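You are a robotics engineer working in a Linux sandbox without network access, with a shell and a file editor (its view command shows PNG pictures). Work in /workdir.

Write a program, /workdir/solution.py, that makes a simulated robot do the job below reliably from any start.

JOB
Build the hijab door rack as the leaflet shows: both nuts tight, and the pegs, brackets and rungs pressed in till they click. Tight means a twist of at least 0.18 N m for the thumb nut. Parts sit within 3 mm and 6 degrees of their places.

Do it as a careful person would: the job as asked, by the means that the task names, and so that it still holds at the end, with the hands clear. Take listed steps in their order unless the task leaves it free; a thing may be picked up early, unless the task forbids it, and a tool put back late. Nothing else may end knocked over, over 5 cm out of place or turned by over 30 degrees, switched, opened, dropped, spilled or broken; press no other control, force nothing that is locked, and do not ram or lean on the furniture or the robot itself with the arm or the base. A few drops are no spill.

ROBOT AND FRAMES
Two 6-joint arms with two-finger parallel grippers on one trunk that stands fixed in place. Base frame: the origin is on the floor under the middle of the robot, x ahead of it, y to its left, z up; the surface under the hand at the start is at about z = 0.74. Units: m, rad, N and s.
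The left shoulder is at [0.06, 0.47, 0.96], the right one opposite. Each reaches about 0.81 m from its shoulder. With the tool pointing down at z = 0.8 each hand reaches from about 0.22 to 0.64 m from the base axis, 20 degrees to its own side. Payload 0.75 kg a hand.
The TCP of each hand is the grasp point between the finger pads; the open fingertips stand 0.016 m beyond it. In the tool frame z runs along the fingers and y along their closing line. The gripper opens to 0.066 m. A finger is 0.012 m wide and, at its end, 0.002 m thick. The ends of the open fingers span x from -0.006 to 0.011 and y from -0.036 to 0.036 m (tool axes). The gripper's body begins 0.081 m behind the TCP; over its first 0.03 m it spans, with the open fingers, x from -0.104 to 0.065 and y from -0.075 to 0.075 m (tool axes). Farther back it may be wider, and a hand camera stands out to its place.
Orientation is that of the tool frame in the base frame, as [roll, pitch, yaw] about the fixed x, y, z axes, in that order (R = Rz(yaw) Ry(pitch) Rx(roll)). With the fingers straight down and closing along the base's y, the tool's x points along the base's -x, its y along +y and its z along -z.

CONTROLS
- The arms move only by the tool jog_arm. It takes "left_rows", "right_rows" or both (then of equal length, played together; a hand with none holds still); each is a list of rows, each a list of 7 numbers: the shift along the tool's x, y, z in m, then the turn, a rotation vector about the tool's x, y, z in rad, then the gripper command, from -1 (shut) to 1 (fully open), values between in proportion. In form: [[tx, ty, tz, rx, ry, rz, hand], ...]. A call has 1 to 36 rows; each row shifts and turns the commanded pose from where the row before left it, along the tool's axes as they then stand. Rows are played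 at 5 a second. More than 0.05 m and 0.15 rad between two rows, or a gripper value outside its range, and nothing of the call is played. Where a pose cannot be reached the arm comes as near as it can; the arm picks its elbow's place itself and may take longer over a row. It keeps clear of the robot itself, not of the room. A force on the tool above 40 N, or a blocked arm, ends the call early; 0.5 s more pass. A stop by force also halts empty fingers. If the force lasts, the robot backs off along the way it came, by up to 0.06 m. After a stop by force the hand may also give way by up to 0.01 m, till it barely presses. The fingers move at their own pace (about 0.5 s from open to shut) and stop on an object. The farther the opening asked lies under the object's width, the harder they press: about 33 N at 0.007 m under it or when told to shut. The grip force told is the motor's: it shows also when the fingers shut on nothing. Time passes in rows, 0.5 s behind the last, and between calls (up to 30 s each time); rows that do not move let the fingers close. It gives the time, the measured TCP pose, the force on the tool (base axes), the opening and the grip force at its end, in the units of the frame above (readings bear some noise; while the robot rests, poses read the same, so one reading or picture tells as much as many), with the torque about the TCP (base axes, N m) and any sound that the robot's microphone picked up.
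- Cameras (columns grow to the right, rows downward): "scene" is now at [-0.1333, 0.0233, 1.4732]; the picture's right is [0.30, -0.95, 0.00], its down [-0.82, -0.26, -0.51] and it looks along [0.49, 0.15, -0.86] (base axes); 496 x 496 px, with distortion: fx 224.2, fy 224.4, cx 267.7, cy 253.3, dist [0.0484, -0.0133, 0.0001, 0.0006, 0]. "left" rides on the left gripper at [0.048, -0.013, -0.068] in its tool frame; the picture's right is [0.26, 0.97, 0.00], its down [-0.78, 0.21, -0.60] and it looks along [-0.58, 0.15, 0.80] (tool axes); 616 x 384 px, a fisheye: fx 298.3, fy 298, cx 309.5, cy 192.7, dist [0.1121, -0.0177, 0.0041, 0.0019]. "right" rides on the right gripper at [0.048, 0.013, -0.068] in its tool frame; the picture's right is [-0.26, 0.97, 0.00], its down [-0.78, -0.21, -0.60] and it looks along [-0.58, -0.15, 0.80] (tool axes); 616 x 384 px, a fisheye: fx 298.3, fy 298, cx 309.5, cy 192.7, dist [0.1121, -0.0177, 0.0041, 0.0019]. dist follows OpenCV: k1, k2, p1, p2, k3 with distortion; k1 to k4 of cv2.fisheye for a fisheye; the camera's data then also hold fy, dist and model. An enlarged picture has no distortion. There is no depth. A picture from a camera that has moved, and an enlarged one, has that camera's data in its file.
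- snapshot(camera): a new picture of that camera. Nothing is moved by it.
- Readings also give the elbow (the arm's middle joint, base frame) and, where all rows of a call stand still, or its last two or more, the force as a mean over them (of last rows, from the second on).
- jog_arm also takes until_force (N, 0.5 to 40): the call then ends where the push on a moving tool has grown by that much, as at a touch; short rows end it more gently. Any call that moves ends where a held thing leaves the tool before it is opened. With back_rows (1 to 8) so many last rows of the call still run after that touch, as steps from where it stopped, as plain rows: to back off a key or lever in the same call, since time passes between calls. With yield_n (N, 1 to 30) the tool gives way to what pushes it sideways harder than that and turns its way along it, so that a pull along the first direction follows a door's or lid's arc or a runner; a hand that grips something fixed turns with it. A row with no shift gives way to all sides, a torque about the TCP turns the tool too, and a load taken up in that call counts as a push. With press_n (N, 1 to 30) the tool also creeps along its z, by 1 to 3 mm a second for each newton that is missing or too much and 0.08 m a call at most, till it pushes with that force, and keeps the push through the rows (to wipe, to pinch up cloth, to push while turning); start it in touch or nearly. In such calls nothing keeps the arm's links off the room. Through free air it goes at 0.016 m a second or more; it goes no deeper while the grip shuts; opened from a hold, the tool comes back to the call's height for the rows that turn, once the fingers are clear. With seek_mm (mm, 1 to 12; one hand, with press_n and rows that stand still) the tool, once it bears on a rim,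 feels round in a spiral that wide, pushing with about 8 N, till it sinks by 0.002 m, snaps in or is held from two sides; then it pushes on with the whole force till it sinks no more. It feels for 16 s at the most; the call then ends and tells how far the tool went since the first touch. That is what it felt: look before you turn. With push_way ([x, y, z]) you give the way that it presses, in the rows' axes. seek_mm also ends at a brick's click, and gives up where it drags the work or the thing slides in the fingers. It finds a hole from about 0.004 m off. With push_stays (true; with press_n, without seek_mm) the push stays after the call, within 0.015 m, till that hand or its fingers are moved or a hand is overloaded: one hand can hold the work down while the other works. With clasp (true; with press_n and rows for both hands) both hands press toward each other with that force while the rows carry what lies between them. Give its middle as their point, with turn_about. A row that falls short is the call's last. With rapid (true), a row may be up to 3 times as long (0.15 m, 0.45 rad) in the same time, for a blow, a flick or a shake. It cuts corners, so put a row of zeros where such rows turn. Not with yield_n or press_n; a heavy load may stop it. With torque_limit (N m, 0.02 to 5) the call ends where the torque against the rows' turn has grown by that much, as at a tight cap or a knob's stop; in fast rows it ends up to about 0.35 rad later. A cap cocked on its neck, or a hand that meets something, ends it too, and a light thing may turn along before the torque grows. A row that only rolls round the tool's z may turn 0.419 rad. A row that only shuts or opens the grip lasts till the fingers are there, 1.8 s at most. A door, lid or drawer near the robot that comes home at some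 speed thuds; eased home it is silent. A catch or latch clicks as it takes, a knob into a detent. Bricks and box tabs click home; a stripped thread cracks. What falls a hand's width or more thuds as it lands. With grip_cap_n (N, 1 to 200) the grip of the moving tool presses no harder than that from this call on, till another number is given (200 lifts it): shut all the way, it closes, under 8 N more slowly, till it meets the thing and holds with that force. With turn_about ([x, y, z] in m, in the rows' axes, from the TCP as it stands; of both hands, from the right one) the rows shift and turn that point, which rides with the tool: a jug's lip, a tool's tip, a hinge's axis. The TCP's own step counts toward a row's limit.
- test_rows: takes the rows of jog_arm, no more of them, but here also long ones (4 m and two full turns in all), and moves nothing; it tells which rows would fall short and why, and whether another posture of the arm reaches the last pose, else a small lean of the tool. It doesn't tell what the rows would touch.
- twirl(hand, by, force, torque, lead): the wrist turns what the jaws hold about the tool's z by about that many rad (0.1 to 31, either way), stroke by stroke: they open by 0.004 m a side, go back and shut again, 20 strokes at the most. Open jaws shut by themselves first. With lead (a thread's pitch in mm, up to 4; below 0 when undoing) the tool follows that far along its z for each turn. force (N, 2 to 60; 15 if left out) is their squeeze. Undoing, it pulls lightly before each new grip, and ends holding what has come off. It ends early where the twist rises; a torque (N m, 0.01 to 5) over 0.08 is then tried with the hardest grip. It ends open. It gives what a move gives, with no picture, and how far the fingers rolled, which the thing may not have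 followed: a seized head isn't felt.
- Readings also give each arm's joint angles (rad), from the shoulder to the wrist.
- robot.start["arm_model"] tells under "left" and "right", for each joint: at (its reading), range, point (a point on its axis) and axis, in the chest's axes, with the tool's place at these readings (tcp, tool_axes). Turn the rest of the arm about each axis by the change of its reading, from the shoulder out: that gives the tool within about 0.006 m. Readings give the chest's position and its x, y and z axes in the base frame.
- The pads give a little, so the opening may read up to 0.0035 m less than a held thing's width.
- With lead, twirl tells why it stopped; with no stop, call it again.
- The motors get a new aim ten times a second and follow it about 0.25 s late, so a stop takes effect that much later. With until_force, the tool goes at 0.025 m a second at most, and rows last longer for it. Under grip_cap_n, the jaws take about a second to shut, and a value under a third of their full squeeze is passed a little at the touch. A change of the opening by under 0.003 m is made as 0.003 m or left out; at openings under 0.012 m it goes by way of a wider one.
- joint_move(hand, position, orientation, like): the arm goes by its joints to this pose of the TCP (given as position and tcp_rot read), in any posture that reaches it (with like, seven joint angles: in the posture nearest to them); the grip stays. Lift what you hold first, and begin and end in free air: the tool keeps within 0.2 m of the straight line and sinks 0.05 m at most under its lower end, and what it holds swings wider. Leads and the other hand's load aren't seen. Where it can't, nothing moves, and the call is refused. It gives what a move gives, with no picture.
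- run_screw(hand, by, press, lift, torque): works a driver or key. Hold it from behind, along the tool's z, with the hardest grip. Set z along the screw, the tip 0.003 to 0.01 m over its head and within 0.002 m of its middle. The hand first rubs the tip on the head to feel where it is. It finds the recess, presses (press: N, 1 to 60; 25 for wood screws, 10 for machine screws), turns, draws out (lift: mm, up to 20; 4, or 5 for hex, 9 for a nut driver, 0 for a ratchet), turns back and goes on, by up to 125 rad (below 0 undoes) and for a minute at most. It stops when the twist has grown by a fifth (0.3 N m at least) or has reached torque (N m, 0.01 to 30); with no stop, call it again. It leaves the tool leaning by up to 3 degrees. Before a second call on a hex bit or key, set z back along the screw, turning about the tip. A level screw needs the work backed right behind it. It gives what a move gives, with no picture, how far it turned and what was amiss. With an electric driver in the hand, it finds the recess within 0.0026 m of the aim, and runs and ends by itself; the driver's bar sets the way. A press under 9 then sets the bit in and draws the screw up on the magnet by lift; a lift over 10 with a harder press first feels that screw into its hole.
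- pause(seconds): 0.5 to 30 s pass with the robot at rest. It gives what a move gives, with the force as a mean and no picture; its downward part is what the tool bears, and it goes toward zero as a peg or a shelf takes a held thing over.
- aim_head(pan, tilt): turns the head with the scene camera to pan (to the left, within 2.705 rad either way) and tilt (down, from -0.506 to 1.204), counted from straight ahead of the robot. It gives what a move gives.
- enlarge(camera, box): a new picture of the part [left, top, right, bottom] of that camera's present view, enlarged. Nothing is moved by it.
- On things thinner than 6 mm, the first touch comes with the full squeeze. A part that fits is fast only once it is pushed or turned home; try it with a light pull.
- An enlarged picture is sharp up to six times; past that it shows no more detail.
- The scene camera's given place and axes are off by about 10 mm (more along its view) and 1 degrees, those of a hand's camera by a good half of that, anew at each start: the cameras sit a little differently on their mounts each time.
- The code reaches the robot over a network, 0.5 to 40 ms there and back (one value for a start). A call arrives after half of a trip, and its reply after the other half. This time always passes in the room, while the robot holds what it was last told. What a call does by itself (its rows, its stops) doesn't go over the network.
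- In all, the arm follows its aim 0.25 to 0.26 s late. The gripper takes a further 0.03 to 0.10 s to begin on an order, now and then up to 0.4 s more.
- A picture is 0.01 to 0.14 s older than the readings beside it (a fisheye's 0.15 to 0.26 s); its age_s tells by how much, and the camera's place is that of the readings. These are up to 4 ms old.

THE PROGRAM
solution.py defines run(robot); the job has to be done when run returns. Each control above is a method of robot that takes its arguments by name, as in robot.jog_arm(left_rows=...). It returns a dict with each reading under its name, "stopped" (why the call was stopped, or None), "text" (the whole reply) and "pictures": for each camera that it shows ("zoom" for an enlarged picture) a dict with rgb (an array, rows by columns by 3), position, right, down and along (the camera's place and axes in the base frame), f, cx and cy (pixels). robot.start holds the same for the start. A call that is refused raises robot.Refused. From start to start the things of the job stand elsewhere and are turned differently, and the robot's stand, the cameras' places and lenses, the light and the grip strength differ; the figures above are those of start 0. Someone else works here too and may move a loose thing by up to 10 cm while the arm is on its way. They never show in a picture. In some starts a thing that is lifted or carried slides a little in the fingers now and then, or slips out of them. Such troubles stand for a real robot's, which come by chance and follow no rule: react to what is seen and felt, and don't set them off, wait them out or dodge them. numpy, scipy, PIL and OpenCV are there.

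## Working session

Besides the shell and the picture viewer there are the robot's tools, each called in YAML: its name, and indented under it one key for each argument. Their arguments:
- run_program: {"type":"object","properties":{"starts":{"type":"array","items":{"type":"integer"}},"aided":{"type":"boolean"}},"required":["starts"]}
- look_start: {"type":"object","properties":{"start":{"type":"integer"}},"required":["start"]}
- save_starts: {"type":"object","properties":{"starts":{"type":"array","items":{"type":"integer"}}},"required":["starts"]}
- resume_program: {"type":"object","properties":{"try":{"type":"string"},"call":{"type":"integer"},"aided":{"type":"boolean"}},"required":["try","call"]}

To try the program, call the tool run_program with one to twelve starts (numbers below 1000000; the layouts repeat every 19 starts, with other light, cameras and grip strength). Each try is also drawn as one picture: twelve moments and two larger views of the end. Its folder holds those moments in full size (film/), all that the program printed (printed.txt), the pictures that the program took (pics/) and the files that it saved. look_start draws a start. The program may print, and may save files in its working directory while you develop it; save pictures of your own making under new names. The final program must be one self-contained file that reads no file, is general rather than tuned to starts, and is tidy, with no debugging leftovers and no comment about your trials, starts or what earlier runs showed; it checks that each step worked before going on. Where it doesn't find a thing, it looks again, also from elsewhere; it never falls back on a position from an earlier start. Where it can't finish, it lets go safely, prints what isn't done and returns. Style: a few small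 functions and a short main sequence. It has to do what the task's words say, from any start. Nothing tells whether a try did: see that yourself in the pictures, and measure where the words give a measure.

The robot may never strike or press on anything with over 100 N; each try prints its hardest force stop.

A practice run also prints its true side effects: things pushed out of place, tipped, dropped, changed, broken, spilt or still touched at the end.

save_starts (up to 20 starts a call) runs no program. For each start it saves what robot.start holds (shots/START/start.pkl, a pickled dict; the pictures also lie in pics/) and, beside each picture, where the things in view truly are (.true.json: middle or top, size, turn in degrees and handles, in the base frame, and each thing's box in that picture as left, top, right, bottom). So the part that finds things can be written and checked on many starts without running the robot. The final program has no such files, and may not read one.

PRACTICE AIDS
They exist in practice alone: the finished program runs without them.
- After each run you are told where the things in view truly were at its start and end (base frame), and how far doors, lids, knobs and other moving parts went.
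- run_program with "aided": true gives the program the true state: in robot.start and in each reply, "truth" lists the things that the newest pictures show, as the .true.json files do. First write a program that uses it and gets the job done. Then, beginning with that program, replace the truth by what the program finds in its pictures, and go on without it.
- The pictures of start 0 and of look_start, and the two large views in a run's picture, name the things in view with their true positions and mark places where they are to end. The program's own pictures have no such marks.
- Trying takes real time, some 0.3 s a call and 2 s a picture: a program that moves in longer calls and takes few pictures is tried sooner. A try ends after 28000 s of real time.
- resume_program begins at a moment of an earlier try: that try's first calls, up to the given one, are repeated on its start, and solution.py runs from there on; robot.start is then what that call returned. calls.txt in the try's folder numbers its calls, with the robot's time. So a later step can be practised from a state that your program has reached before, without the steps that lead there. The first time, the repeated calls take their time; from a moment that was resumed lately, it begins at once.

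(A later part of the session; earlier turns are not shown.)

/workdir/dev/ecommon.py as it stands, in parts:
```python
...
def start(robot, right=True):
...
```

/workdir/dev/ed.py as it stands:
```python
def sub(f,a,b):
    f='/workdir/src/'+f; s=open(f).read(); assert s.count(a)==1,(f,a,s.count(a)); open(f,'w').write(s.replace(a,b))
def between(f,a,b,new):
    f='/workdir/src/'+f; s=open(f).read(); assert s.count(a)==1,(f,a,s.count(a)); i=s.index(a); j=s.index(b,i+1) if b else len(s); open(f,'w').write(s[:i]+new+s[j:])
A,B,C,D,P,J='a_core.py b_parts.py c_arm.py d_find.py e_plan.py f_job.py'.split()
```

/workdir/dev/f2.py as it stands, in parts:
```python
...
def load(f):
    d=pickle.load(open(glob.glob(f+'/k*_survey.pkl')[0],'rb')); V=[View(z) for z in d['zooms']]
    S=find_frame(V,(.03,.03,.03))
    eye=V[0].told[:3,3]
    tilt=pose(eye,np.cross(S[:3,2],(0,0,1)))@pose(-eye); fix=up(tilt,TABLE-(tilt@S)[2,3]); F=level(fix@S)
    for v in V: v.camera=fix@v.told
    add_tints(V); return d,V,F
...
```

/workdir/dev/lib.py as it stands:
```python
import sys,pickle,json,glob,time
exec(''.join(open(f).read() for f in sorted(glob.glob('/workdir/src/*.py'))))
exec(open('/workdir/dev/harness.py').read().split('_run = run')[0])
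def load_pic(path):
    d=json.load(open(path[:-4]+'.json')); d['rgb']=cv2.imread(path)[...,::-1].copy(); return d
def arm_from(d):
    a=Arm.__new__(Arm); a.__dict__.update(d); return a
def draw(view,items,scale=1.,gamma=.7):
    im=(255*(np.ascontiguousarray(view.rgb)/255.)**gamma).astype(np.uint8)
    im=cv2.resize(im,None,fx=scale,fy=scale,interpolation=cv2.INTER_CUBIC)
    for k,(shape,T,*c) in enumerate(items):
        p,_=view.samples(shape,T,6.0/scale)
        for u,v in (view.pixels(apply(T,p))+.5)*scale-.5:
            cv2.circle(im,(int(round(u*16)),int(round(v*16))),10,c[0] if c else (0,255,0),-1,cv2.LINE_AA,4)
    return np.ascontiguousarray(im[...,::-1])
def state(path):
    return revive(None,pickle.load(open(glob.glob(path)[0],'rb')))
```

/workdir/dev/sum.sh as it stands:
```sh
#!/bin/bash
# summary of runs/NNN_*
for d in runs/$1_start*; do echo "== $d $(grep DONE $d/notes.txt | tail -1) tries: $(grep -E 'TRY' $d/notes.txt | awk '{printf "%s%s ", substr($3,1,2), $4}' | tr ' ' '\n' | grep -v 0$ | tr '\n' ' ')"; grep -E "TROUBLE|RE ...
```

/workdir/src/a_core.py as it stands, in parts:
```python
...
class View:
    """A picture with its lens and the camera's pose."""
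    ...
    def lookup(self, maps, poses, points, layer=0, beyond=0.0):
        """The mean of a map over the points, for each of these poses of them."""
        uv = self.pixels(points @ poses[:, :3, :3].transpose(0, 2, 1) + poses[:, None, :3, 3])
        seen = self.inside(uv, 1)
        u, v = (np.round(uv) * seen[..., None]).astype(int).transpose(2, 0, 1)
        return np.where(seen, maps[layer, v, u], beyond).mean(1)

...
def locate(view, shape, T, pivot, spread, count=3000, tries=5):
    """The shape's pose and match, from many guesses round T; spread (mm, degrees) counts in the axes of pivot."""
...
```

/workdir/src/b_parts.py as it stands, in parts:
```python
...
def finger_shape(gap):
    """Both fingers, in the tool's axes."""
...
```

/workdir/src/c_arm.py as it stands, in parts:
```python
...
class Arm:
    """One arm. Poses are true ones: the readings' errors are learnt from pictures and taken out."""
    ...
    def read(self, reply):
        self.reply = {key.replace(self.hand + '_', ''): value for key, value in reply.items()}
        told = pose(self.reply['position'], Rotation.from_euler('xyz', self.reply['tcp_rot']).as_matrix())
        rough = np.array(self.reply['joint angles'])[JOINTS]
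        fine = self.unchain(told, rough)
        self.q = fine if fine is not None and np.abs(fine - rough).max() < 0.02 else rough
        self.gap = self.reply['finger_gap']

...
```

run_program:
  starts: [59,60,61,62,63,64,65,70,72,73,74,75]

```text
start 59: the program ran to its end; ended at 1754 s after 1453 calls; force stops 0; side effects: none; picture: runs/042_start59/film.png
truly, at the start (base frame, m): rack frame middle [0.441, 0.232, 0.755], turned -87.0 degrees; hanging plate middle [0.538, 0.539, 0.755], turned -90.0 degrees; hanging plate middle [0.636, 0.539, 0.755], turned -90.0 degrees; rung bracket middle [0.331, -0.17, 0.761], turned -114.0 degrees; rung bracket middle [0.39, -0.148, 0.761], turned -64.0 degrees; rung bracket middle [0.313, -0.125, 0.761], turned -103.0 degrees; rung bracket middle [0.464, -0.152, 0.761], turned -77.0 degrees; rung bracket middle [0.552, -0.158, 0.761], turned -63.0 degrees; rung bracket middle [0.62, -0.13, 0.761], turned -51.0 degrees; rung middle [0.453, 0.018, 0.759], turned 1.0 degrees; rung middle [0.454, -0.03, 0.759], turned 1.0 degrees; rung middle [0.455, -0.078, 0.759], turned 1.0 degrees; scarf peg middle [0.323, 0.461, 0.773], turned 90.0 degrees; scarf peg middle [0.377, 0.461, 0.773], turned 90.0 degrees; scarf peg middle [0.431, 0.46, 0.773], turned 90.0 degrees; scarf peg middle [0.485, 0.46, 0.773], turned 90.0 degrees
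truly, at the end (base frame, m): rack frame middle [0.391, 0.241, 0.755], turned -90.0 degrees; hanging plate middle [0.518, 0.391, 0.756], turned -91.0 degrees; hanging plate middle [0.518, 0.091, 0.756], turned -90.0 degrees; rung bracket middle [0.361, 0.091, 0.775], turned -90.0 degrees; rung bracket middle [0.296, 0.091, 0.775], turned -90.0 degrees; rung bracket middle [0.426, 0.391, 0.775], turned -90.0 degrees; rung bracket middle [0.426, 0.091, 0.775], turned -91.0 degrees; rung bracket middle [0.296, 0.391, 0.775], turned 90.0 degrees; rung bracket middle [0.361, 0.391, 0.775], turned 90.0 degrees; rung middle [0.426, 0.241, 0.786], turned -90.0 degrees; rung middle [0.361, 0.241, 0.786], turned -90.0 degrees; rung middle [0.296, 0.241, 0.786], turned 90.0 degrees; scarf peg middle [0.496, 0.341, 0.773], turned 61.0 degrees; scarf peg middle [0.496, 0.291, 0.773], turned 61.0 degrees; scarf peg middle [0.496, 0.241, 0.773], turned 61.0 degrees; scarf peg middle [0.496, 0.191, 0.773], turned 60.0 degrees

start 60: the program ran to its end; ended at 1661 s after 1344 calls; force stops 0; side effects: none; picture: runs/042_start60/film.png
truly, at the start (base frame, m): rack frame middle [0.458, 0.213, 0.755], turned -85.0 degrees; hanging plate middle [0.482, 0.528, 0.755], turned -77.0 degrees; hanging plate middle [0.578, 0.55, 0.755], turned -77.0 degrees; rung bracket middle [0.301, -0.173, 0.761], turned -61.0 degrees; rung bracket middle [0.409, -0.187, 0.761], turned -69.0 degrees; rung bracket middle [0.352, -0.168, 0.761], turned -97.0 degrees; rung bracket middle [0.486, -0.157, 0.761], turned -104.0 degrees; rung bracket middle [0.559, -0.165, 0.761], turned -76.0 degrees; rung bracket middle [0.657, -0.17, 0.761], turned -85.0 degrees;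 rung middle [0.518, 0.003, 0.759], turned -2.0 degrees; rung middle [0.516, -0.045, 0.759], turned -2.0 degrees; rung middle [0.514, -0.093, 0.759], turned -2.0 degrees; scarf peg middle [0.317, 0.443, 0.773], turned 86.0 degrees; scarf peg middle [0.371, 0.44, 0.773], turned 86.0 degrees; scarf peg middle [0.425, 0.436, 0.773], turned 86.0 degrees; scarf peg middle [0.479, 0.433, 0.773], turned 86.0 degrees
truly, at the end (base frame, m): rack frame middle [0.388, 0.212, 0.755], turned -91.0 degrees; hanging plate middle [0.512, 0.059, 0.756], turned -94.0 degrees; hanging plate middle [0.518, 0.36, 0.756], turned -91.0 degrees; rung bracket middle [0.291, 0.064, 0.775], turned -93.0 degrees; rung bracket middle [0.421, 0.062, 0.775], turned -90.0 degrees; rung bracket middle [0.356, 0.063, 0.775], turned -91.0 degrees; rung bracket middle [0.296, 0.364, 0.775], turned -91.0 degrees; rung bracket middle [0.361, 0.363, 0.775], turned 89.0 degrees; rung bracket middle [0.426, 0.362, 0.775], turned -91.0 degrees; rung middle [0.423, 0.212, 0.786], turned -91.0 degrees; rung middle [0.358, 0.213, 0.786], turned -91.0 degrees; rung middle [0.293, 0.214, 0.786], turned 89.0 degrees; scarf peg middle [0.495, 0.311, 0.773], turned 75.0 degrees; scarf peg middle [0.494, 0.261, 0.773], turned 59.0 degrees; scarf peg middle [0.493, 0.211, 0.773], turned 58.0 degrees; scarf peg middle [0.493, 0.161, 0.773], turned 59.0 degrees

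start 61: the program ran to its end; ended at 1668 s after 1322 calls; force stops 0; side effects: none; picture: runs/042_start61/film.png
truly, at the start (base frame, m): rack frame middle [0.488, 0.224, 0.755], turned -91.0 degrees; hanging plate middle [0.492, 0.543, 0.755], turned -77.0 degrees; hanging plate middle [0.587, 0.565, 0.755], turned -77.0 degrees; rung bracket middle [0.288, -0.102, 0.761], turned -116.0 degrees; rung bracket middle [0.297, -0.148, 0.761], turned -110.0 degrees; rung bracket middle [0.354, -0.17, 0.761], turned -91.0 degrees; rung bracket middle [0.416, -0.175, 0.761], turned -132.0 degrees; rung bracket middle [0.466, -0.197, 0.761], turned -102.0 degrees; rung bracket middle [0.592, -0.159, 0.761], turned -114.0 degrees; rung middle [0.569, 0.021, 0.759], turned -1.0 degrees; rung middle [0.568, -0.027, 0.759], turned -1.0 degrees; rung middle [0.568, -0.075, 0.759], turned -1.0 degrees; scarf peg middle [0.356, 0.443, 0.773], turned 91.0 degrees; scarf peg middle [0.41, 0.444, 0.773], turned 91.0 degrees; scarf peg middle [0.464, 0.445, 0.773], turned 91.0 degrees; scarf peg middle [0.518, 0.446, 0.773], turned 91.0 degrees
truly, at the end (base frame, m): rack frame middle [0.383, 0.228, 0.755], turned -90.0 degrees; hanging plate middle [0.51, 0.078, 0.756], turned -91.0 degrees; hanging plate middle [0.51, 0.378, 0.756], turned -90.0 degrees; rung bracket middle [0.418, 0.378, 0.775], turned -91.0 degrees; rung bracket middle [0.288, 0.078, 0.775], turned -90.0 degrees; rung bracket middle [0.353, 0.078, 0.775], turned -90.0 degrees; rung bracket middle [0.418, 0.078, 0.775], turned -90.0 degrees; rung bracket middle [0.288, 0.378, 0.775], turned -89.0 degrees; rung bracket middle [0.353, 0.378, 0.775], turned -90.0 degrees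; rung middle [0.418, 0.228, 0.786], turned -90.0 degrees; rung middle [0.288, 0.228, 0.786], turned 90.0 degrees; rung middle [0.353, 0.228, 0.786], turned 90.0 degrees; scarf peg middle [0.488, 0.329, 0.774], turned 60.0 degrees; scarf peg middle [0.488, 0.279, 0.773], turned 60.0 degrees; scarf peg middle [0.488, 0.229, 0.773], turned 60.0 degrees; scarf peg middle [0.488, 0.179, 0.773], turned 61.0 degrees

start 62: the program ran to its end; ended at 1635 s after 1268 calls; force stops 0; side effects: none; picture: runs/042_start62/film.png
truly, at the start (base frame, m): rack frame middle [0.484, 0.203, 0.755], turned -87.0 degrees; hanging plate middle [0.461, 0.575, 0.755], turned -84.0 degrees; hanging plate middle [0.559, 0.584, 0.755], turned -84.0 degrees; rung bracket middle [0.324, -0.189, 0.761], turned -128.0 degrees; rung bracket middle [0.399, -0.193, 0.761], turned -118.0 degrees; rung bracket middle [0.375, -0.138, 0.761], turned -55.0 degrees; rung bracket middle [0.557, -0.181, 0.761], turned -111.0 degrees; rung bracket middle [0.661, -0.162, 0.761], turned -99.0 degrees; rung bracket middle [0.616, -0.172, 0.761], turned -103.0 degrees; rung middle [0.465, 0.003, 0.759], turned 0.0 degrees; rung middle [0.465, -0.045, 0.759], turned 0.0 degrees; rung middle [0.465, -0.093, 0.759], turned 0.0 degrees; scarf peg middle [0.344, 0.463, 0.773], turned 88.0 degrees; scarf peg middle [0.398, 0.461, 0.773], turned 88.0 degrees; scarf peg middle [0.452, 0.46, 0.773], turned 88.0 degrees; scarf peg middle [0.506, 0.458, 0.773], turned 88.0 degrees
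truly, at the end (base frame, m): rack frame middle [0.385, 0.216, 0.755], turned -89.0 degrees; hanging plate middle [0.515, 0.067, 0.756], turned -93.0 degrees; hanging plate middle [0.508, 0.369, 0.756], turned -88.0 degrees; rung bracket middle [0.358, 0.065, 0.775], turned -88.0 degrees; rung bracket middle [0.423, 0.067, 0.775], turned -88.0 degrees; rung bracket middle [0.293, 0.064, 0.775], turned -89.0 degrees; rung bracket middle [0.286, 0.363, 0.775], turned -88.0 degrees; rung bracket middle [0.416, 0.367, 0.775], turned -88.0 degrees; rung bracket middle [0.351, 0.365, 0.775], turned 93.0 degrees; rung middle [0.42, 0.217, 0.786], turned -89.0 degrees; rung middle [0.355, 0.215, 0.786], turned -89.0 degrees; rung middle [0.29, 0.213, 0.786], turned 91.0 degrees; scarf peg middle [0.487, 0.318, 0.773], turned 62.0 degrees; scarf peg middle [0.488, 0.268, 0.773], turned 62.0 degrees; scarf peg middle [0.489, 0.219, 0.774], turned 62.0 degrees; scarf peg middle [0.491, 0.168, 0.773], turned 61.0 degrees

start 63: the program ran to its end; ended at 1663 s after 1359 calls; force stops 0; side effects: none; picture: runs/042_start63/film.png
truly, at the start (base frame, m): rack frame middle [0.464, 0.217, 0.755], turned -96.0 degrees; hanging plate middle [0.489, 0.575, 0.755], turned -94.0 degrees; hanging plate middle [0.587, 0.568, 0.755], turned -94.0 degrees; rung bracket middle [0.33, -0.185, 0.761], turned -101.0 degrees; rung bracket middle [0.377, -0.187, 0.761], turned -83.0 degrees; rung bracket middle [0.422, -0.176, 0.761], turned -104.0 degrees; rung bracket middle [0.499, -0.15, 0.761], turned -73.0 degrees; rung bracket middle [0.663, -0.085, 0.761], turned -87.0 degrees; rung bracket middle [0.621, -0.193, 0.761], turned -55.0 degrees;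 rung middle [0.438, -0.006, 0.759], turned 3.0 degrees; rung middle [0.44, -0.054, 0.759], turned 3.0 degrees; rung middle [0.442, -0.102, 0.759], turned 3.0 degrees; scarf peg middle [0.368, 0.442, 0.773], turned 93.0 degrees; scarf peg middle [0.422, 0.445, 0.773], turned 93.0 degrees; scarf peg middle [0.476, 0.448, 0.773], turned 93.0 degrees; scarf peg middle [0.53, 0.451, 0.773], turned 93.0 degrees
truly, at the end (base frame, m): rack frame middle [0.386, 0.22, 0.755], turned -90.0 degrees; hanging plate middle [0.513, 0.069, 0.756], turned -91.0 degrees; hanging plate middle [0.514, 0.369, 0.756], turned -91.0 degrees; rung bracket middle [0.421, 0.07, 0.775], turned -90.0 degrees; rung bracket middle [0.356, 0.07, 0.775], turned -90.0 degrees; rung bracket middle [0.291, 0.07, 0.775], turned -88.0 degrees; rung bracket middle [0.292, 0.37, 0.775], turned 90.0 degrees; rung bracket middle [0.422, 0.37, 0.775], turned -91.0 degrees; rung bracket middle [0.357, 0.37, 0.775], turned 90.0 degrees; rung middle [0.421, 0.22, 0.786], turned -90.0 degrees; rung middle [0.356, 0.22, 0.786], turned -90.0 degrees; rung middle [0.291, 0.22, 0.786], turned 90.0 degrees; scarf peg middle [0.491, 0.32, 0.773], turned 59.0 degrees; scarf peg middle [0.491, 0.269, 0.774], turned 60.0 degrees; scarf peg middle [0.491, 0.22, 0.773], turned 60.0 degrees; scarf peg middle [0.491, 0.17, 0.773], turned 59.0 degrees

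start 64: the program did not end by itself; ended at 0 s after 1 calls; force stops 0; side effects: none; picture: runs/042_start64/film.png
truly, at the start (base frame, m): rack frame middle [0.462, 0.219, 0.755], turned -85.0 degrees; hanging plate middle [0.494, 0.565, 0.755], turned -91.0 degrees; hanging plate middle [0.592, 0.563, 0.755], turned -91.0 degrees; rung bracket middle [0.291, -0.162, 0.761], turned -98.0 degrees; rung bracket middle [0.375, -0.174, 0.761], turned -92.0 degrees; rung bracket middle [0.443, -0.181, 0.761], turned -70.0 degrees; rung bracket middle [0.508, -0.167, 0.761], turned -95.0 degrees; rung bracket middle [0.673, -0.136, 0.761], turned -125.0 degrees; rung bracket middle [0.621, -0.166, 0.761], turned -94.0 degrees; rung middle [0.44, -0.006, 0.759], turned -1.0 degrees; rung middle [0.439, -0.054, 0.759], turned -1.0 degrees; rung middle [0.438, -0.102, 0.759], turned -1.0 degrees; scarf peg middle [0.308, 0.454, 0.773], turned 85.0 degrees; scarf peg middle [0.362, 0.45, 0.773], turned 85.0 degrees; scarf peg middle [0.416, 0.445, 0.773], turned 85.0 degrees; scarf peg middle [0.469, 0.441, 0.773], turned 85.0 degrees
truly, at the end (base frame, m): rack frame middle [0.462, 0.219, 0.755], turned -85.0 degrees; hanging plate middle [0.494, 0.565, 0.755], turned -91.0 degrees; hanging plate middle [0.592, 0.563, 0.755], turned -91.0 degrees; rung bracket middle [0.291, -0.162, 0.761], turned -98.0 degrees; rung bracket middle [0.375, -0.174, 0.761], turned -92.0 degrees; rung bracket middle [0.443, -0.181, 0.761], turned -70.0 degrees; rung bracket middle [0.508, -0.167, 0.761], turned -95.0 degrees; rung bracket middle [0.673, -0.136, 0.761], turned -125.0 degrees; rung bracket middle [0.621, -0.166, 0.761], turned -94.0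 degrees; rung middle [0.44, -0.006, 0.759], turned -1.0 degrees; rung middle [0.439, -0.054, 0.759], turned -1.0 degrees; rung middle [0.438, -0.102, 0.759], turned -1.0 degrees; scarf peg middle [0.308, 0.454, 0.773], turned 85.0 degrees; scarf peg middle [0.362, 0.45, 0.773], turned 85.0 degrees; scarf peg middle [0.416, 0.445, 0.773], turned 85.0 degrees; scarf peg middle [0.469, 0.441, 0.773], turned 85.0 degrees

start 65: the program ran to its end; ended at 1542 s after 1228 calls; force stops 0; side effects: none; picture: runs/042_start65/film.png
truly, at the start (base frame, m): rack frame middle [0.508, 0.222, 0.755], turned -92.0 degrees; hanging plate middle [0.591, 0.542, 0.755], turned -92.0 degrees; hanging plate middle [0.689, 0.539, 0.755], turned -92.0 degrees; rung bracket middle [0.359, -0.18, 0.761], turned -80.0 degrees; rung bracket middle [0.293, -0.147, 0.761], turned -87.0 degrees; rung bracket middle [0.454, -0.165, 0.761], turned -64.0 degrees; rung bracket middle [0.399, -0.137, 0.761], turned -73.0 degrees; rung bracket middle [0.519, -0.17, 0.761], turned -72.0 degrees; rung bracket middle [0.634, -0.156, 0.761], turned -115.0 degrees; rung middle [0.447, 0.013, 0.759], turned -4.0 degrees; rung middle [0.444, -0.034, 0.759], turned -4.0 degrees; rung middle [0.441, -0.082, 0.759], turned -4.0 degrees; scarf peg middle [0.381, 0.456, 0.773], turned 87.0 degrees; scarf peg middle [0.435, 0.454, 0.773], turned 87.0 degrees; scarf peg middle [0.489, 0.451, 0.773], turned 87.0 degrees; scarf peg middle [0.542, 0.449, 0.773], turned 87.0 degrees
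truly, at the end (base frame, m): rack frame middle [0.382, 0.234, 0.755], turned -88.0 degrees; hanging plate middle [0.504, 0.387, 0.756], turned -88.0 degrees; hanging plate middle [0.513, 0.087, 0.756], turned -90.0 degrees; rung bracket middle [0.356, 0.083, 0.775], turned -88.0 degrees; rung bracket middle [0.413, 0.385, 0.775], turned -87.0 degrees; rung bracket middle [0.421, 0.085, 0.775], turned -87.0 degrees; rung bracket middle [0.291, 0.081, 0.775], turned -89.0 degrees; rung bracket middle [0.283, 0.381, 0.775], turned 92.0 degrees; rung bracket middle [0.348, 0.383, 0.775], turned -88.0 degrees; rung middle [0.417, 0.235, 0.786], turned -88.0 degrees; rung middle [0.352, 0.233, 0.786], turned -88.0 degrees; rung middle [0.287, 0.231, 0.786], turned 92.0 degrees; scarf peg middle [0.484, 0.337, 0.774], turned 62.0 degrees; scarf peg middle [0.485, 0.287, 0.774], turned 63.0 degrees; scarf peg middle [0.487, 0.237, 0.774], turned 62.0 degrees; scarf peg middle [0.488, 0.187, 0.773], turned 61.0 degrees

start 70: the program ran to its end; ended at 1548 s after 1241 calls; force stops 0; side effects: none; picture: runs/042_start70/film.png
truly, at the start (base frame, m): rack frame middle [0.469, 0.211, 0.755], turned -95.0 degrees; hanging plate middle [0.462, 0.542, 0.755], turned -85.0 degrees; hanging plate middle [0.559, 0.551, 0.755], turned -85.0 degrees; rung bracket middle [0.314, -0.178, 0.761], turned -89.0 degrees; rung bracket middle [0.344, -0.14, 0.761], turned -94.0 degrees; rung bracket middle [0.407, -0.137, 0.761], turned -54.0 degrees; rung bracket middle [0.434, -0.188, 0.761], turned -106.0 degrees; rung bracket middle [0.671, -0.124, 0.761], turned -58.0 degrees; rung bracket middle [0.677, -0.163, 0.761], turned -92.0 degrees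; rung middle [0.465, 0.003, 0.759], turned 0.0 degrees; rung middle [0.465, -0.045, 0.759], turned 0.0 degrees; rung middle [0.465, -0.093, 0.759], turned 0.0 degrees; scarf peg middle [0.368, 0.442, 0.773], turned 90.0 degrees; scarf peg middle [0.422, 0.442, 0.773], turned 90.0 degrees; scarf peg middle [0.476, 0.442, 0.773], turned 90.0 degrees; scarf peg middle [0.53, 0.443, 0.773], turned 90.0 degrees
truly, at the end (base frame, m): rack frame middle [0.388, 0.221, 0.755], turned -90.0 degrees; hanging plate middle [0.514, 0.07, 0.756], turned -91.0 degrees; hanging plate middle [0.516, 0.37, 0.756], turned -90.0 degrees; rung bracket middle [0.357, 0.071, 0.775], turned -90.0 degrees; rung bracket middle [0.422, 0.071, 0.775], turned -90.0 degrees; rung bracket middle [0.292, 0.072, 0.775], turned -90.0 degrees; rung bracket middle [0.294, 0.372, 0.775], turned -91.0 degrees; rung bracket middle [0.359, 0.371, 0.775], turned -91.0 degrees; rung bracket middle [0.424, 0.371, 0.775], turned -90.0 degrees; rung middle [0.423, 0.221, 0.786], turned -90.0 degrees; rung middle [0.358, 0.221, 0.786], turned -90.0 degrees; rung middle [0.293, 0.222, 0.786], turned 90.0 degrees; scarf peg middle [0.494, 0.321, 0.773], turned 60.0 degrees; scarf peg middle [0.493, 0.271, 0.773], turned 60.0 degrees; scarf peg middle [0.493, 0.221, 0.773], turned 60.0 degrees; scarf peg middle [0.493, 0.171, 0.773], turned 60.0 degrees

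start 72: the program ran to its end; ended at 1779 s after 1459 calls; force stops 0; side effects: none; picture: runs/042_start72/film.png
truly, at the start (base frame, m): rack frame middle [0.411, 0.178, 0.755], turned -89.0 degrees; hanging plate middle [0.427, 0.507, 0.755], turned -66.0 degrees; hanging plate middle [0.516, 0.547, 0.755], turned -66.0 degrees; rung bracket middle [0.319, -0.231, 0.761], turned -84.0 degrees; rung bracket middle [0.315, -0.192, 0.761], turned -100.0 degrees; rung bracket middle [0.391, -0.203, 0.761], turned -88.0 degrees; rung bracket middle [0.44, -0.198, 0.761], turned -109.0 degrees; rung bracket middle [0.513, -0.221, 0.761], turned -79.0 degrees; rung bracket middle [0.687, -0.184, 0.761], turned -121.0 degrees; rung middle [0.455, -0.032, 0.759], turned 4.0 degrees; rung middle [0.459, -0.08, 0.759], turned 4.0 degrees; rung middle [0.462, -0.128, 0.759], turned 4.0 degrees; scarf peg middle [0.342, 0.389, 0.773], turned 89.0 degrees; scarf peg middle [0.396, 0.388, 0.773], turned 89.0 degrees; scarf peg middle [0.45, 0.386, 0.773], turned 89.0 degrees; scarf peg middle [0.504, 0.385, 0.773], turned 89.0 degrees
truly, at the end (base frame, m): rack frame middle [0.356, 0.18, 0.755], turned -90.0 degrees; hanging plate middle [0.482, 0.03, 0.756], turned -91.0 degrees; hanging plate middle [0.484, 0.33, 0.756], turned -90.0 degrees; rung bracket middle [0.26, 0.031, 0.775], turned -90.0 degrees; rung bracket middle [0.39, 0.03, 0.775], turned -92.0 degrees; rung bracket middle [0.325, 0.03, 0.775], turned -90.0 degrees; rung bracket middle [0.261, 0.331, 0.775], turned -91.0 degrees; rung bracket middle [0.326, 0.33, 0.775], turned 90.0 degrees; rung bracket middle [0.391, 0.33, 0.775], turned -91.0 degrees; rung middle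 [0.391, 0.18, 0.786], turned -90.0 degrees; rung middle [0.261, 0.181, 0.786], turned 90.0 degrees; rung middle [0.326, 0.18, 0.786], turned 90.0 degrees; scarf peg middle [0.461, 0.28, 0.774], turned 117.0 degrees; scarf peg middle [0.461, 0.23, 0.774], turned 61.0 degrees; scarf peg middle [0.461, 0.18, 0.774], turned 77.0 degrees; scarf peg middle [0.461, 0.13, 0.773], turned 61.0 degrees

start 73: the program ran to its end; ended at 1753 s after 1420 calls; force stops 0; side effects: none; picture: runs/042_start73/film.png
truly, at the start (base frame, m): rack frame middle [0.519, 0.223, 0.755], turned -92.0 degrees; hanging plate middle [0.477, 0.545, 0.755], turned -80.0 degrees; hanging plate middle [0.573, 0.562, 0.755], turned -80.0 degrees; rung bracket middle [0.338, -0.19, 0.761], turned -127.0 degrees; rung bracket middle [0.427, -0.183, 0.761], turned -92.0 degrees; rung bracket middle [0.442, -0.144, 0.761], turned -80.0 degrees; rung bracket middle [0.502, -0.167, 0.761], turned -104.0 degrees; rung bracket middle [0.664, -0.073, 0.761], turned -94.0 degrees; rung bracket middle [0.559, -0.192, 0.761], turned -94.0 degrees; rung middle [0.464, -0.001, 0.759], turned -2.0 degrees; rung middle [0.462, -0.049, 0.759], turned -2.0 degrees; rung middle [0.461, -0.097, 0.759], turned -2.0 degrees; scarf peg middle [0.355, 0.449, 0.773], turned 90.0 degrees; scarf peg middle [0.409, 0.449, 0.773], turned 90.0 degrees; scarf peg middle [0.463, 0.449, 0.773], turned 90.0 degrees; scarf peg middle [0.517, 0.449, 0.773], turned 90.0 degrees
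truly, at the end (base frame, m): rack frame middle [0.389, 0.218, 0.755], turned -89.0 degrees; hanging plate middle [0.518, 0.07, 0.756], turned -88.0 degrees; hanging plate middle [0.514, 0.37, 0.756], turned -89.0 degrees; rung bracket middle [0.362, 0.067, 0.775], turned -89.0 degrees; rung bracket middle [0.427, 0.069, 0.775], turned -89.0 degrees; rung bracket middle [0.297, 0.066, 0.775], turned -89.0 degrees; rung bracket middle [0.292, 0.366, 0.775], turned -90.0 degrees; rung bracket middle [0.422, 0.369, 0.775], turned -89.0 degrees; rung bracket middle [0.357, 0.367, 0.775], turned 91.0 degrees; rung middle [0.424, 0.219, 0.786], turned -89.0 degrees; rung middle [0.359, 0.217, 0.786], turned -89.0 degrees; rung middle [0.294, 0.216, 0.786], turned 91.0 degrees; scarf peg middle [0.492, 0.32, 0.773], turned 56.0 degrees; scarf peg middle [0.493, 0.27, 0.773], turned 57.0 degrees; scarf peg middle [0.494, 0.22, 0.773], turned 56.0 degrees; scarf peg middle [0.495, 0.17, 0.774], turned 58.0 degrees

start 74: the program ran to its end; ended at 1576 s after 1279 calls; force stops 0; side effects: none; picture: runs/042_start74/film.png
truly, at the start (base frame, m): rack frame middle [0.486, 0.226, 0.755], turned -92.0 degrees; hanging plate middle [0.488, 0.567, 0.755], turned -99.0 degrees; hanging plate middle [0.585, 0.552, 0.755], turned -99.0 degrees; rung bracket middle [0.298, -0.153, 0.761], turned -129.0 degrees; rung bracket middle [0.47, -0.201, 0.761], turned -109.0 degrees; rung bracket middle [0.349, -0.15, 0.761], turned -64.0 degrees; rung bracket middle [0.507, -0.163, 0.761], turned -77.0 degrees; rung bracket middle [0.598, -0.181, 0.761], turned -97.0 degrees; rung bracket middle [0.531, -0.208, 0.761], turned -95.0 degrees; rung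 middle [0.49, 0.027, 0.759], turned 1.0 degrees; rung middle [0.49, -0.021, 0.759], turned 1.0 degrees; rung middle [0.491, -0.069, 0.759], turned 1.0 degrees; scarf peg middle [0.367, 0.436, 0.773], turned 95.0 degrees; scarf peg middle [0.42, 0.441, 0.773], turned 95.0 degrees; scarf peg middle [0.474, 0.446, 0.773], turned 95.0 degrees; scarf peg middle [0.528, 0.451, 0.773], turned 95.0 degrees
truly, at the end (base frame, m): rack frame middle [0.384, 0.205, 0.755], turned -89.0 degrees; hanging plate middle [0.515, 0.059, 0.756], turned -84.0 degrees; hanging plate middle [0.508, 0.358, 0.756], turned -88.0 degrees; rung bracket middle [0.358, 0.054, 0.775], turned -90.0 degrees; rung bracket middle [0.423, 0.056, 0.775], turned -89.0 degrees; rung bracket middle [0.293, 0.053, 0.775], turned -89.0 degrees; rung bracket middle [0.286, 0.353, 0.775], turned 91.0 degrees; rung bracket middle [0.416, 0.356, 0.775], turned 91.0 degrees; rung bracket middle [0.351, 0.354, 0.775], turned 91.0 degrees; rung middle [0.419, 0.206, 0.786], turned -89.0 degrees; rung middle [0.354, 0.204, 0.786], turned -89.0 degrees; rung middle [0.289, 0.203, 0.786], turned 91.0 degrees; scarf peg middle [0.487, 0.307, 0.774], turned 60.0 degrees; scarf peg middle [0.488, 0.257, 0.773], turned 60.0 degrees; scarf peg middle [0.489, 0.207, 0.773], turned 62.0 degrees; scarf peg middle [0.49, 0.157, 0.773], turned 60.0 degrees

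start 75: the program ran to its end; ended at 1710 s after 1381 calls; force stops 0; side effects: none; picture: runs/042_start75/film.png
truly, at the start (base frame, m): rack frame middle [0.427, 0.226, 0.755], turned -82.0 degrees; hanging plate middle [0.525, 0.58, 0.755], turned -101.0 degrees; hanging plate middle [0.621, 0.56, 0.755], turned -101.0 degrees; rung bracket middle [0.293, -0.174, 0.761], turned -110.0 degrees; rung bracket middle [0.503, -0.19, 0.761], turned -116.0 degrees; rung bracket middle [0.35, -0.156, 0.761], turned -122.0 degrees; rung bracket middle [0.474, -0.15, 0.761], turned -95.0 degrees; rung bracket middle [0.667, -0.04, 0.761], turned -67.0 degrees; rung bracket middle [0.672, -0.164, 0.761], turned -88.0 degrees; rung middle [0.445, -0.002, 0.759], turned 5.0 degrees; rung middle [0.449, -0.05, 0.759], turned 5.0 degrees; rung middle [0.453, -0.098, 0.759], turned 5.0 degrees; scarf peg middle [0.352, 0.453, 0.773], turned 91.0 degrees; scarf peg middle [0.406, 0.454, 0.773], turned 91.0 degrees; scarf peg middle [0.46, 0.455, 0.773], turned 91.0 degrees; scarf peg middle [0.514, 0.456, 0.773], turned 91.0 degrees
truly, at the end (base frame, m): rack frame middle [0.385, 0.227, 0.755], turned -89.0 degrees; hanging plate middle [0.509, 0.38, 0.756], turned -89.0 degrees; hanging plate middle [0.516, 0.08, 0.756], turned -89.0 degrees; rung bracket middle [0.294, 0.075, 0.775], turned -90.0 degrees; rung bracket middle [0.286, 0.375, 0.775], turned -88.0 degrees; rung bracket middle [0.359, 0.077, 0.775], turned -89.0 degrees; rung bracket middle [0.424, 0.078, 0.775], turned -88.0 degrees; rung bracket middle [0.351, 0.377, 0.775], turned -89.0 degrees; rung bracket middle [0.416, 0.378, 0.775], turned -90.0 degrees; rung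 middle [0.42, 0.228, 0.786], turned -89.0 degrees; rung middle [0.355, 0.227, 0.786], turned -89.0 degrees; rung middle [0.29, 0.225, 0.786], turned 91.0 degrees; scarf peg middle [0.487, 0.33, 0.773], turned 62.0 degrees; scarf peg middle [0.489, 0.28, 0.773], turned 62.0 degrees; scarf peg middle [0.49, 0.23, 0.773], turned 62.0 degrees; scarf peg middle [0.491, 0.18, 0.773], turned 62.0 degrees
```

```bash
cd /workdir; ls -la runs/042_start64; cat runs/042_start64/printed.txt runs/042_start64/calls.txt; free -m; bash dev/sum.sh 042
```

```text
total 812
drwxr-xr-x  4 agent agent   4096 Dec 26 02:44 .
drwxr-xr-x 89 agent agent   4096 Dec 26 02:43 ..
-rw-r--r--  1 agent agent     17 Jan  1  1970 calls.txt
drwxr-xr-x  2 agent agent   4096 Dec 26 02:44 film
-rw-r--r--  1 agent agent 728605 Jan  1  1970 film.png
drwxr-xr-x  2 agent agent   4096 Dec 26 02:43 pics
-rw-r--r--  1 agent agent      0 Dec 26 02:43 printed.txt
-rw-r--r--  1 agent agent  79497 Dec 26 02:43 solution.py
1 0.1 s snapshot
               total        used        free      shared  buff/cache   available
Mem:            3984         374        3160          13         691        3609
Swap:              0           0           0
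== runs/042_start59 [1452] DONE 17 rung 1749.00 tries: ru1 
   [691] TROUBLE the peg has shifted install/fetch/take
   [1271] TROUBLE the rung is not on its seat install/press_home/inspect
   [1378] TROUBLE the rung does not click in install/press_home
== runs/042_start60 [1343] DONE 17 rung 1655.50 tries: br1 
   [457] TROUBLE the frame is not where it was install/screw_down/inspect/see_frame
== runs/042_start61 [1321] DONE 17 rung 1662.20 tries: 
== runs/042_start62 [1267] DONE 17 rung 1628.90 tries: 
   [300] TROUBLE the nut is not where it was install/fetch/take
== runs/042_start63 [1358] DONE 17 rung 1657.40 tries: br1 br2 
   [297] TROUBLE the nut is not where it was install/fetch/take
== runs/042_start64  tries: 
== runs/042_start65 [1227] DONE 17 rung 1536.70 tries: 
== runs/042_start70 [1240] DONE 17 rung 1542.10 tries: 
   [662] TROUBLE the peg has shifted install/fetch/take
== runs/042_start72 [1458] DONE 17 rung 1773.30 tries: br1 br2 br3 br4 br5 br6 br7 br8 
== runs/042_start73 [1419] DONE 17 rung 1747.10 tries: 
   [60] TROUBLE the frame is not in the fingers draw_frame/move_frame
   [113] TROUBLE the left arm cannot reach there draw_frame/move_frame/land/line/route/posture
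   [777] TROUBLE the peg has shifted install/fetch/take
== runs/042_start74 [1278] DONE 17 rung 1570.70 tries: 
   [672] TROUBLE the peg has shifted install/fetch/take
== runs/042_start75 [1380] DONE 17 rung 1704.20 tries: br1 
   [846] TROUBLE the hand has met something install/insert/feel_in/land/steergrep: runs/042_start64/notes.txt: No such file or directory
grep: runs/042_start64/notes.txt: No such file or directory
grep: runs/042_start64/notes.txt: No such file or directory
```

```bash
cd /workdir && cat > /tmp/a.py <<'EOF'
exec(open('/workdir/dev/lib.py').read())
import resource
st=pickle.load(open('/workdir/shots/0/start.pkl','rb'))
class R: start=st
a=Arm(R,'left'); rss=lambda:resource.getrusage(resource.RUSAGE_SELF).ru_maxrss//1024
print(rss())
locate(View(st['pictures']['left'],a.mount),finger_shape(.066),np.eye(4),np.eye(4),(7,6,8,.6,.6,.6),40000,30); print('mount',rss())
EOF
python3 /tmp/a.py; for s in 59 60 61 62 63 65 70 72 73 74 75; do echo -n "$s "; grep -E "lies plate" runs/042_start$s/notes.txt | awk '{printf "%s | ", $0}' | sed 's/lies plate//g' | cut -c1-200; echo; done; grep -E "^\[(6[5-9][0-9])\]" runs/042_start59/notes.txt | grep -v 'part \|land\|feel\|press' | cut -c1-150 | tail -14
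```

```text
108
mount 674
59 [108]  0.89 [-0.11  0.26  0.88 -0.45  0.68 -0.38] | [166]  0.85 [-0.38 -0.47  1.14 -0.39  0.15  0.8 ] | 

60 [109]  0.87 [ 0.03 -0.55  1.01 -0.43  1.12  0.05] | [151]  0.89 [ 0.84 -0.33  1.19 -0.16  0.79 -0.53] | 

61 [114]  0.90 [-0.44  0.23  0.75 -0.4   0.55  0.78] | [153]  0.94 [ 0.88 -0.11  0.78 -0.27  0.44 -0.96] | 

62 [115]  0.92 [-0.4  -0.18  0.6  -0.28  0.58  0.17] | [155]  0.89 [ 0.43 -0.23  1.   -0.27  0.29 -0.16] | 

63 [114]  0.88 [ 0.16 -0.05  1.39 -0.71  0.63 -0.77] | [145]  0.92 [ 0.69 -0.21  1.06 -0.34  0.21 -0.32] | 

65 [118]  0.91 [-0.15 -0.82  0.68 -0.16  1.05  0.12] | [148]  0.92 [ 0.54 -0.05  0.95 -0.21  0.33 -0.08] | 

70 [112]  0.89 [ 0.12 -0.24  0.87 -0.13  0.78 -0.95] | [145]  0.87 [ 0.48 -0.01  0.85 -0.18  0.33 -0.13] | 

72 [111]  0.92 [-0.37  0.3   0.76 -0.35  0.7  -0.2 ] | [145]  0.90 [-0.    0.14  1.06 -0.37  0.2  -0.26] | 

73 [202]  0.88 [-0.3  -0.06  1.37 -0.4   0.09 -0.52] | [245]  0.92 [-0.26  0.02  0.7  -0.12  0.23  1.22] | 

74 [106]  0.90 [-0.29  0.19  0.45 -0.21  0.87  0.03] | [144]  0.88 [ 0.69  0.02  0.8  -0.15  0.45 -0.74] | 

75 [112]  0.89 [ 0.65 -0.1   0.93 -0.55  0.42 -0.51] | [141]  0.91 [ 0.12  0.26  0.71 -0.06  0.36 -0.09] | 

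[670] held peg 0.70 [ 0.14 -0.01  0.09  0.37  1.72  0.35]
[670]   locate 0.89 287 [ 0.3   0.18 -0.24  0.02  0.12 -0.04]
[670]   in? [-0.15 -0.12  6.5 ]
[675]   locate 0.89 359 [ 0.05 -0.08  0.03 -0.03  0.15  0.01]
[675]   locate 0.75 129 [-0.08 -0.05  3.99 -0.08  1.07  0.04]
[675] lies peg 0.75 [-0.03 -0.05  6.99 -0.08  1.07  0.04]
[683]   >> jog_arm None ['heard: snap']
[688]   locate 0.89 384 [-0.23 -0.36 -0.26 -0.1   0.2  -0.01]
[688]   locate 0.76 123 [-0.13 -0.16 -1.31  0.13 -0.02  0.02]
[688] lies peg 0.76 [-0.14 -0.18  1.69  0.13 -0.02  0.02]
[688] DONE 7 peg 829.70
[688] FETCH peg left 0.13 [0.33 0.47 0.75] [0.51 0.34 0.75] 0.00
[691]   locate 0.63 132 [-8.06  1.    0.5  -0.15 -0.14  0.25]
[691] TROUBLE the peg has shifted install/fetch/take
```

```bash
cd /workdir && cat > /tmp/e.py <<'EOF'
exec(open('/workdir/dev/ed.py').read())
sub(A,'''        """The mean of a map over the points, for each of these poses of them."""
''','''        """The mean of a map over the points, for each of these poses of them."""
        if len(poses) > 2000:
            return np.concatenate([self.lookup(maps, half, points, layer, beyond) for half in np.array_split(poses, 2)])
''')
EOF
python3 /tmp/e.py; python3 /tmp/a.py; awk -F'[][]' '$2>=300 && $2<=480' runs/042_start74/notes.txt | grep -E 'stroke|twists|lies|DONE|TRY|holding|TROUBLE' | cut -c1-210; ls runs/042_start74 | grep -E 'v0[345].*lies' | tr '\n' ' '
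```

```text
107
mount 155
[330] TRY nut 0 6.93
[351] holding [-0.72  1.22 -1.45] [1.9, 2.9, 3.7]
[355] lies nut 0.93 [-0.74 -0.1   5.76  0.15  0.27 -3.82]
[370] stroke 5.76 25.50 [ 1.42 -2.27  3.74]
[375] lies nut 0.81 [-0.63  0.04  5.38  0.23  0.03  5.55]
[383] stroke 5.38 26.00 [ 0.37 -1.19  0.82]
[388] lies nut 0.83 [-0.64  0.05  4.42  0.38  0.28 -7.35]
[392] stroke 4.42 27.00 [-0.29  0.25  1.25]
[397] lies nut 0.85 [-0.69 -0.01  3.62  0.08  0.2  -1.22]
[401] stroke 3.62 25.00 [-0.91  1.94  0.36]
[406] lies nut 0.85 [-0.68  0.05  2.82  0.65  0.21  4.1 ]
[411] stroke 2.82 26.00 [ 0.93 -1.63  0.52]
[416] lies nut 0.85 [-0.78  0.06  1.89  0.47  0.21 -6.98]
[420] stroke 1.89 27.00 [-0.17 -0.8   4.65]
[425] lies nut 0.86 [-0.71  0.04  1.1   0.19  0.29 -1.85]
[428] stroke 1.10 25.00 [-0.3   0.66  1.72]
[449] lies nut 0.82 [-0.68 -0.02  0.42  0.69 -0.07  2.74]
[452] stroke 0.43 25.00 [-0.56  0.14  2.09]
[461] twists [ 0.    0.   -0.01 -0.02 -0.01  0.    0.06  0.19  0.22  0.23  0.34] [0.07 0.09 0.13 0.05 0.09 0.11 0.11 0.12]
[465] lies nut 0.90 [-0.01  0.49 -0.3  -0.04 -0.22  4.42]
[468] DONE 3 nut 620.10
v0355_lies.jpg v0375_lies.jpg v0388_lies.jpg v0397_lies.jpg v0406_lies.jpg v0416_lies.jpg v0425_lies.jpg v0449_lies.jpg v0465_lies.jpg v0519_lies.jpg v0531_lies.jpg v0569_lies.jpg v0582_lies.jpg 
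```

```bash
cd /workdir && python3 - <<'EOF'
import cv2,numpy as np
ims=[]
for n in (355,375,388,397,406,425,449,465):
    im=cv2.imread(f'runs/042_start74/v{n:04d}_lies.jpg')[60:400,250:560].copy(); cv2.putText(im,str(n),(5,20),0,.6,(0,255,255),2); ims.append(im)
cv2.imwrite('/tmp/m.png',np.vstack([np.hstack(ims[:4]),np.hstack(ims[4:])]))
EOF
```

```text
(no output)
```

View /tmp/m.png

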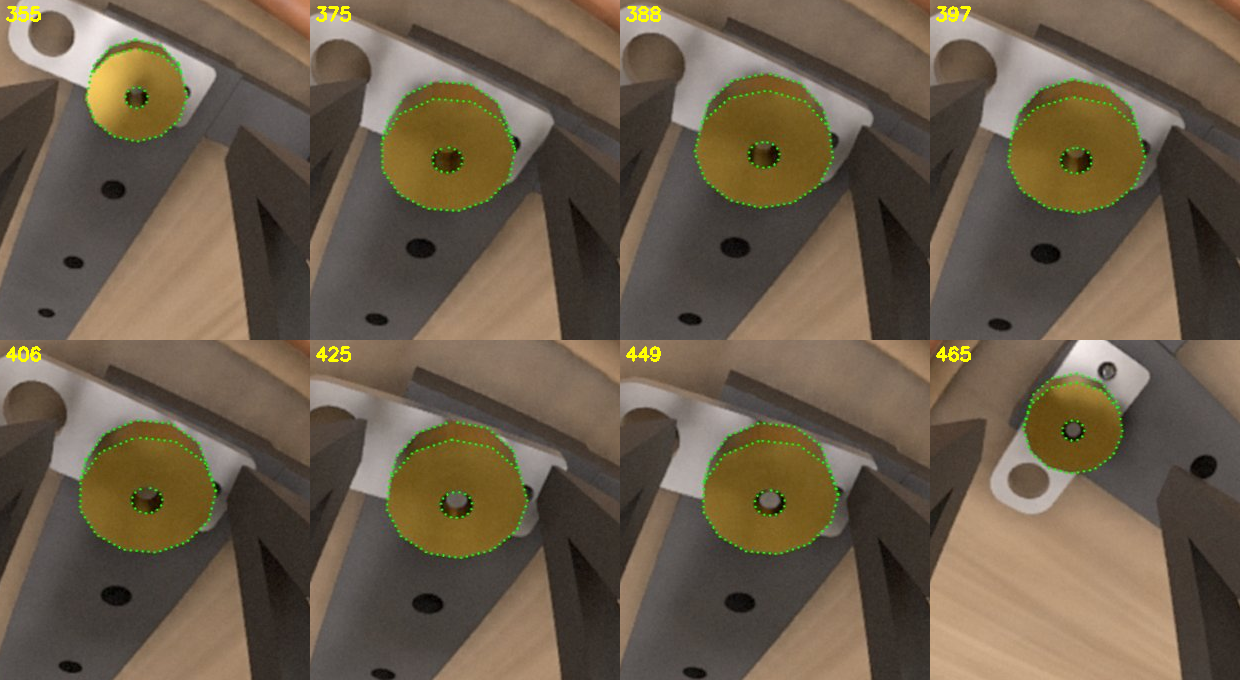

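```bash
cd /workdir && for s in 59 60 61 62 63 65 70 72 73 74 75; do echo -n "$s "; grep -E "stroke|DONE 2 " runs/042_start$s/notes.txt | tr -d '[]' | awk '{if($2=="DONE") printf " || "; else {t=($3+2.5>4)?$3+2.5:4; printf "%.1f ", t-$NF}}'; echo; done; grep -h twists runs/042*/notes.txt | sed 's/.*twists//; s/\] \[.*//' | awk '{s=""; for(i=(NF>6?NF-6:1);i<=NF;i++) s=s" "$i; print s}' | paste - - 
```

```text
59 7.7 6.5 6.3 6.6 4.6 5.4 5.2 4.0  || 9.8 6.4 5.0 4.5 4.5 3.6 4.3 4.8 
60 6.3 6.9 4.9 5.0 4.9 2.9 3.9 3.0  || 3.5 6.7 7.2 5.8 1.8 0.2 0.8 3.7 -1.7 
61 8.5 7.8 6.7 7.1 5.3 6.4 6.8 3.8  || 8.0 8.0 8.1 7.6 5.9 6.0 2.6 2.7 
62 6.3 6.8 7.5 7.2 7.2 5.1 4.0 2.4  || 6.3 6.0 6.6 3.8 1.3 1.8 -0.6 -0.3 
63 5.7 6.4 6.4 3.9 4.2 3.9 3.5 0.9  || 8.0 11.3 8.4 6.0 7.0 7.2 2.5 3.6 1.5 
65 5.1 7.8 8.4 6.3 4.2 3.5 2.0 2.9  || 5.2 6.0 7.3 6.7 6.7 2.7 3.7 5.5 
70 6.5 9.1 9.1 8.7 7.4 5.8 5.4 3.1  || 3.4 2.9 1.9 4.4 3.6 1.7 0.4 2.7 
72 7.0 8.1 6.2 4.6 5.1 4.4 3.8 3.3  || 7.6 8.2 6.6 4.3 2.2 1.1 3.6 3.1 
73 6.3 7.8 6.2 3.5 6.5 4.0 3.6 2.3  || 5.8 6.7 7.2 3.9 2.9 0.7 1.6 3.2 
74 7.0 7.8 5.9 3.8 4.5 3.8 4.3 3.2  || 4.5 7.1 5.7 5.8 4.8 -0.3 2.3 1.9 
75 6.7 8.2 7.9 7.6 6.9 4.1 3.7 3.4  || 5.1 5.2 5.3 6.4 2.1 2.0 0.7 0.2 
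 0. 0.01 0.08 0.16 0.23 0.3 0.33	 0.04 0.03 0.13 0.18 0.18 0.31 0.41
 0.02 0.05 0.11 0.15 0.23 0.24 0.34	 [0. 0. 0.44 0.38
 -0.02 0.01 0.06 0.21 0.18 0.28 0.3	 -0.02 0.03 -0. 0.07 0.08 0.28 0.32
 0.04 -0.01 0.02 0.15 0.22 0.27 0.32	 0.1 0.11 0.04 -0.09 -0.09 0.39 0.34
 0.03 0.13 0.07 0.12 0.17 0.25 0.31	 0.06 0.12 0.06 0.16 0.2 0.28 0.3
 -0.04 0.01 0.04 0.08 0.11 0.27 0.31	 -0.01 -0.02 -0.01 0.01 0.04 0.29 0.32
 0.11 0.09 -0.06 0.01 0.24 0.28 0.41	 0.15 0.1 0.09 0.01 0.18 0.23 0.33
 0.24 0.11 0.06 0.05 0. 0.35 0.42	 0.15 0.11 0.01 -0.09 0.1 0.45 0.45
 -0.05 0.02 0.13 0.16 0.23 0.3 0.34	 0.23 0.13 0.26 0.1 0.13 0.21 0.36
 -0.01 -0.04 0.02 0.1 0.19 0.29 0.35	 -0.01 0. 0.06 0.19 0.22 0.23 0.34
 0.01 0.1 0.13 0.22 0.29 0.23 0.42	 0.11 0.1 0.04 -0.01 0.12 0.26 0.35
```

```bash
cd /workdir && f(){ awk -F'[][]' -v a=$2 -v b=$3 '$2>=a && $2<=b' runs/042_start$1/notes.txt | grep -v -E "part |$4" | cut -c1-150; }; echo 60; f 60 425 475 'zzz' | tail -22; echo 73; f 73 30 135 'learn|zzz' | head -40
```

```text
60
[457]   locate 0.19 287 [ 1.27  7.29  1.22  0.02 -0.02 -0.3 ]
[457]   locate 0.21 313 [-19.19   4.39   2.18   0.06   0.    -3.67]
[457] TROUBLE the frame is not where it was install/screw_down/inspect/see_frame
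[471] frame found 0.88 [403.76 221.3  739.93  -0.02   0.01 -98.69]
[474]   locate 0.87 1034 [-0.1   0.28 -0.03  0.   -0.07  0.12]
73
[34] frame found 0.91 [524.39 213.9  739.93   0.    -0.   -93.39]
[37]   locate 0.88 505 [ 3.47 -1.41  0.38 -0.11  0.06  0.01]
[47]   land 10.68 [ -1.64   0.56 -25.42]
[52]   land 1.32 [ 2.44 -0.28  0.68]
[58]   land 3.34 [ 2.56 -1.13 -4.34]
[60] TROUBLE the frame is not in the fingers draw_frame/move_frame
[74] frame found 0.91 [524.47 213.9  739.93   0.    -0.   -93.39]
[77]   locate 0.86 511 [ 3.08 -1.44  0.13 -0.04  0.01 -0.03]
[84]   land 3.45 [-1.21  0.57 -7.45]
[86] TROUBLE the frame is not in the fingers draw_frame/move_frame
[100] frame found 0.91 [525.9  213.82 739.94  -0.     0.   -93.49]
[103]   locate 0.86 509 [ 3.29 -1.51  0.25 -0.11  0.01 -0.02]
[113]   land 11.00 [ -1.24   0.43 -24.  ]
[113] TROUBLE the left arm cannot reach there draw_frame/move_frame/land/line/route/posture
[128] frame found 0.91 [518.94 214.51 740.06   0.     0.   -92.8 ]
[131]   locate 0.86 505 [ 2.24 -1.1   0.23 -0.08  0.03  0.03]
```

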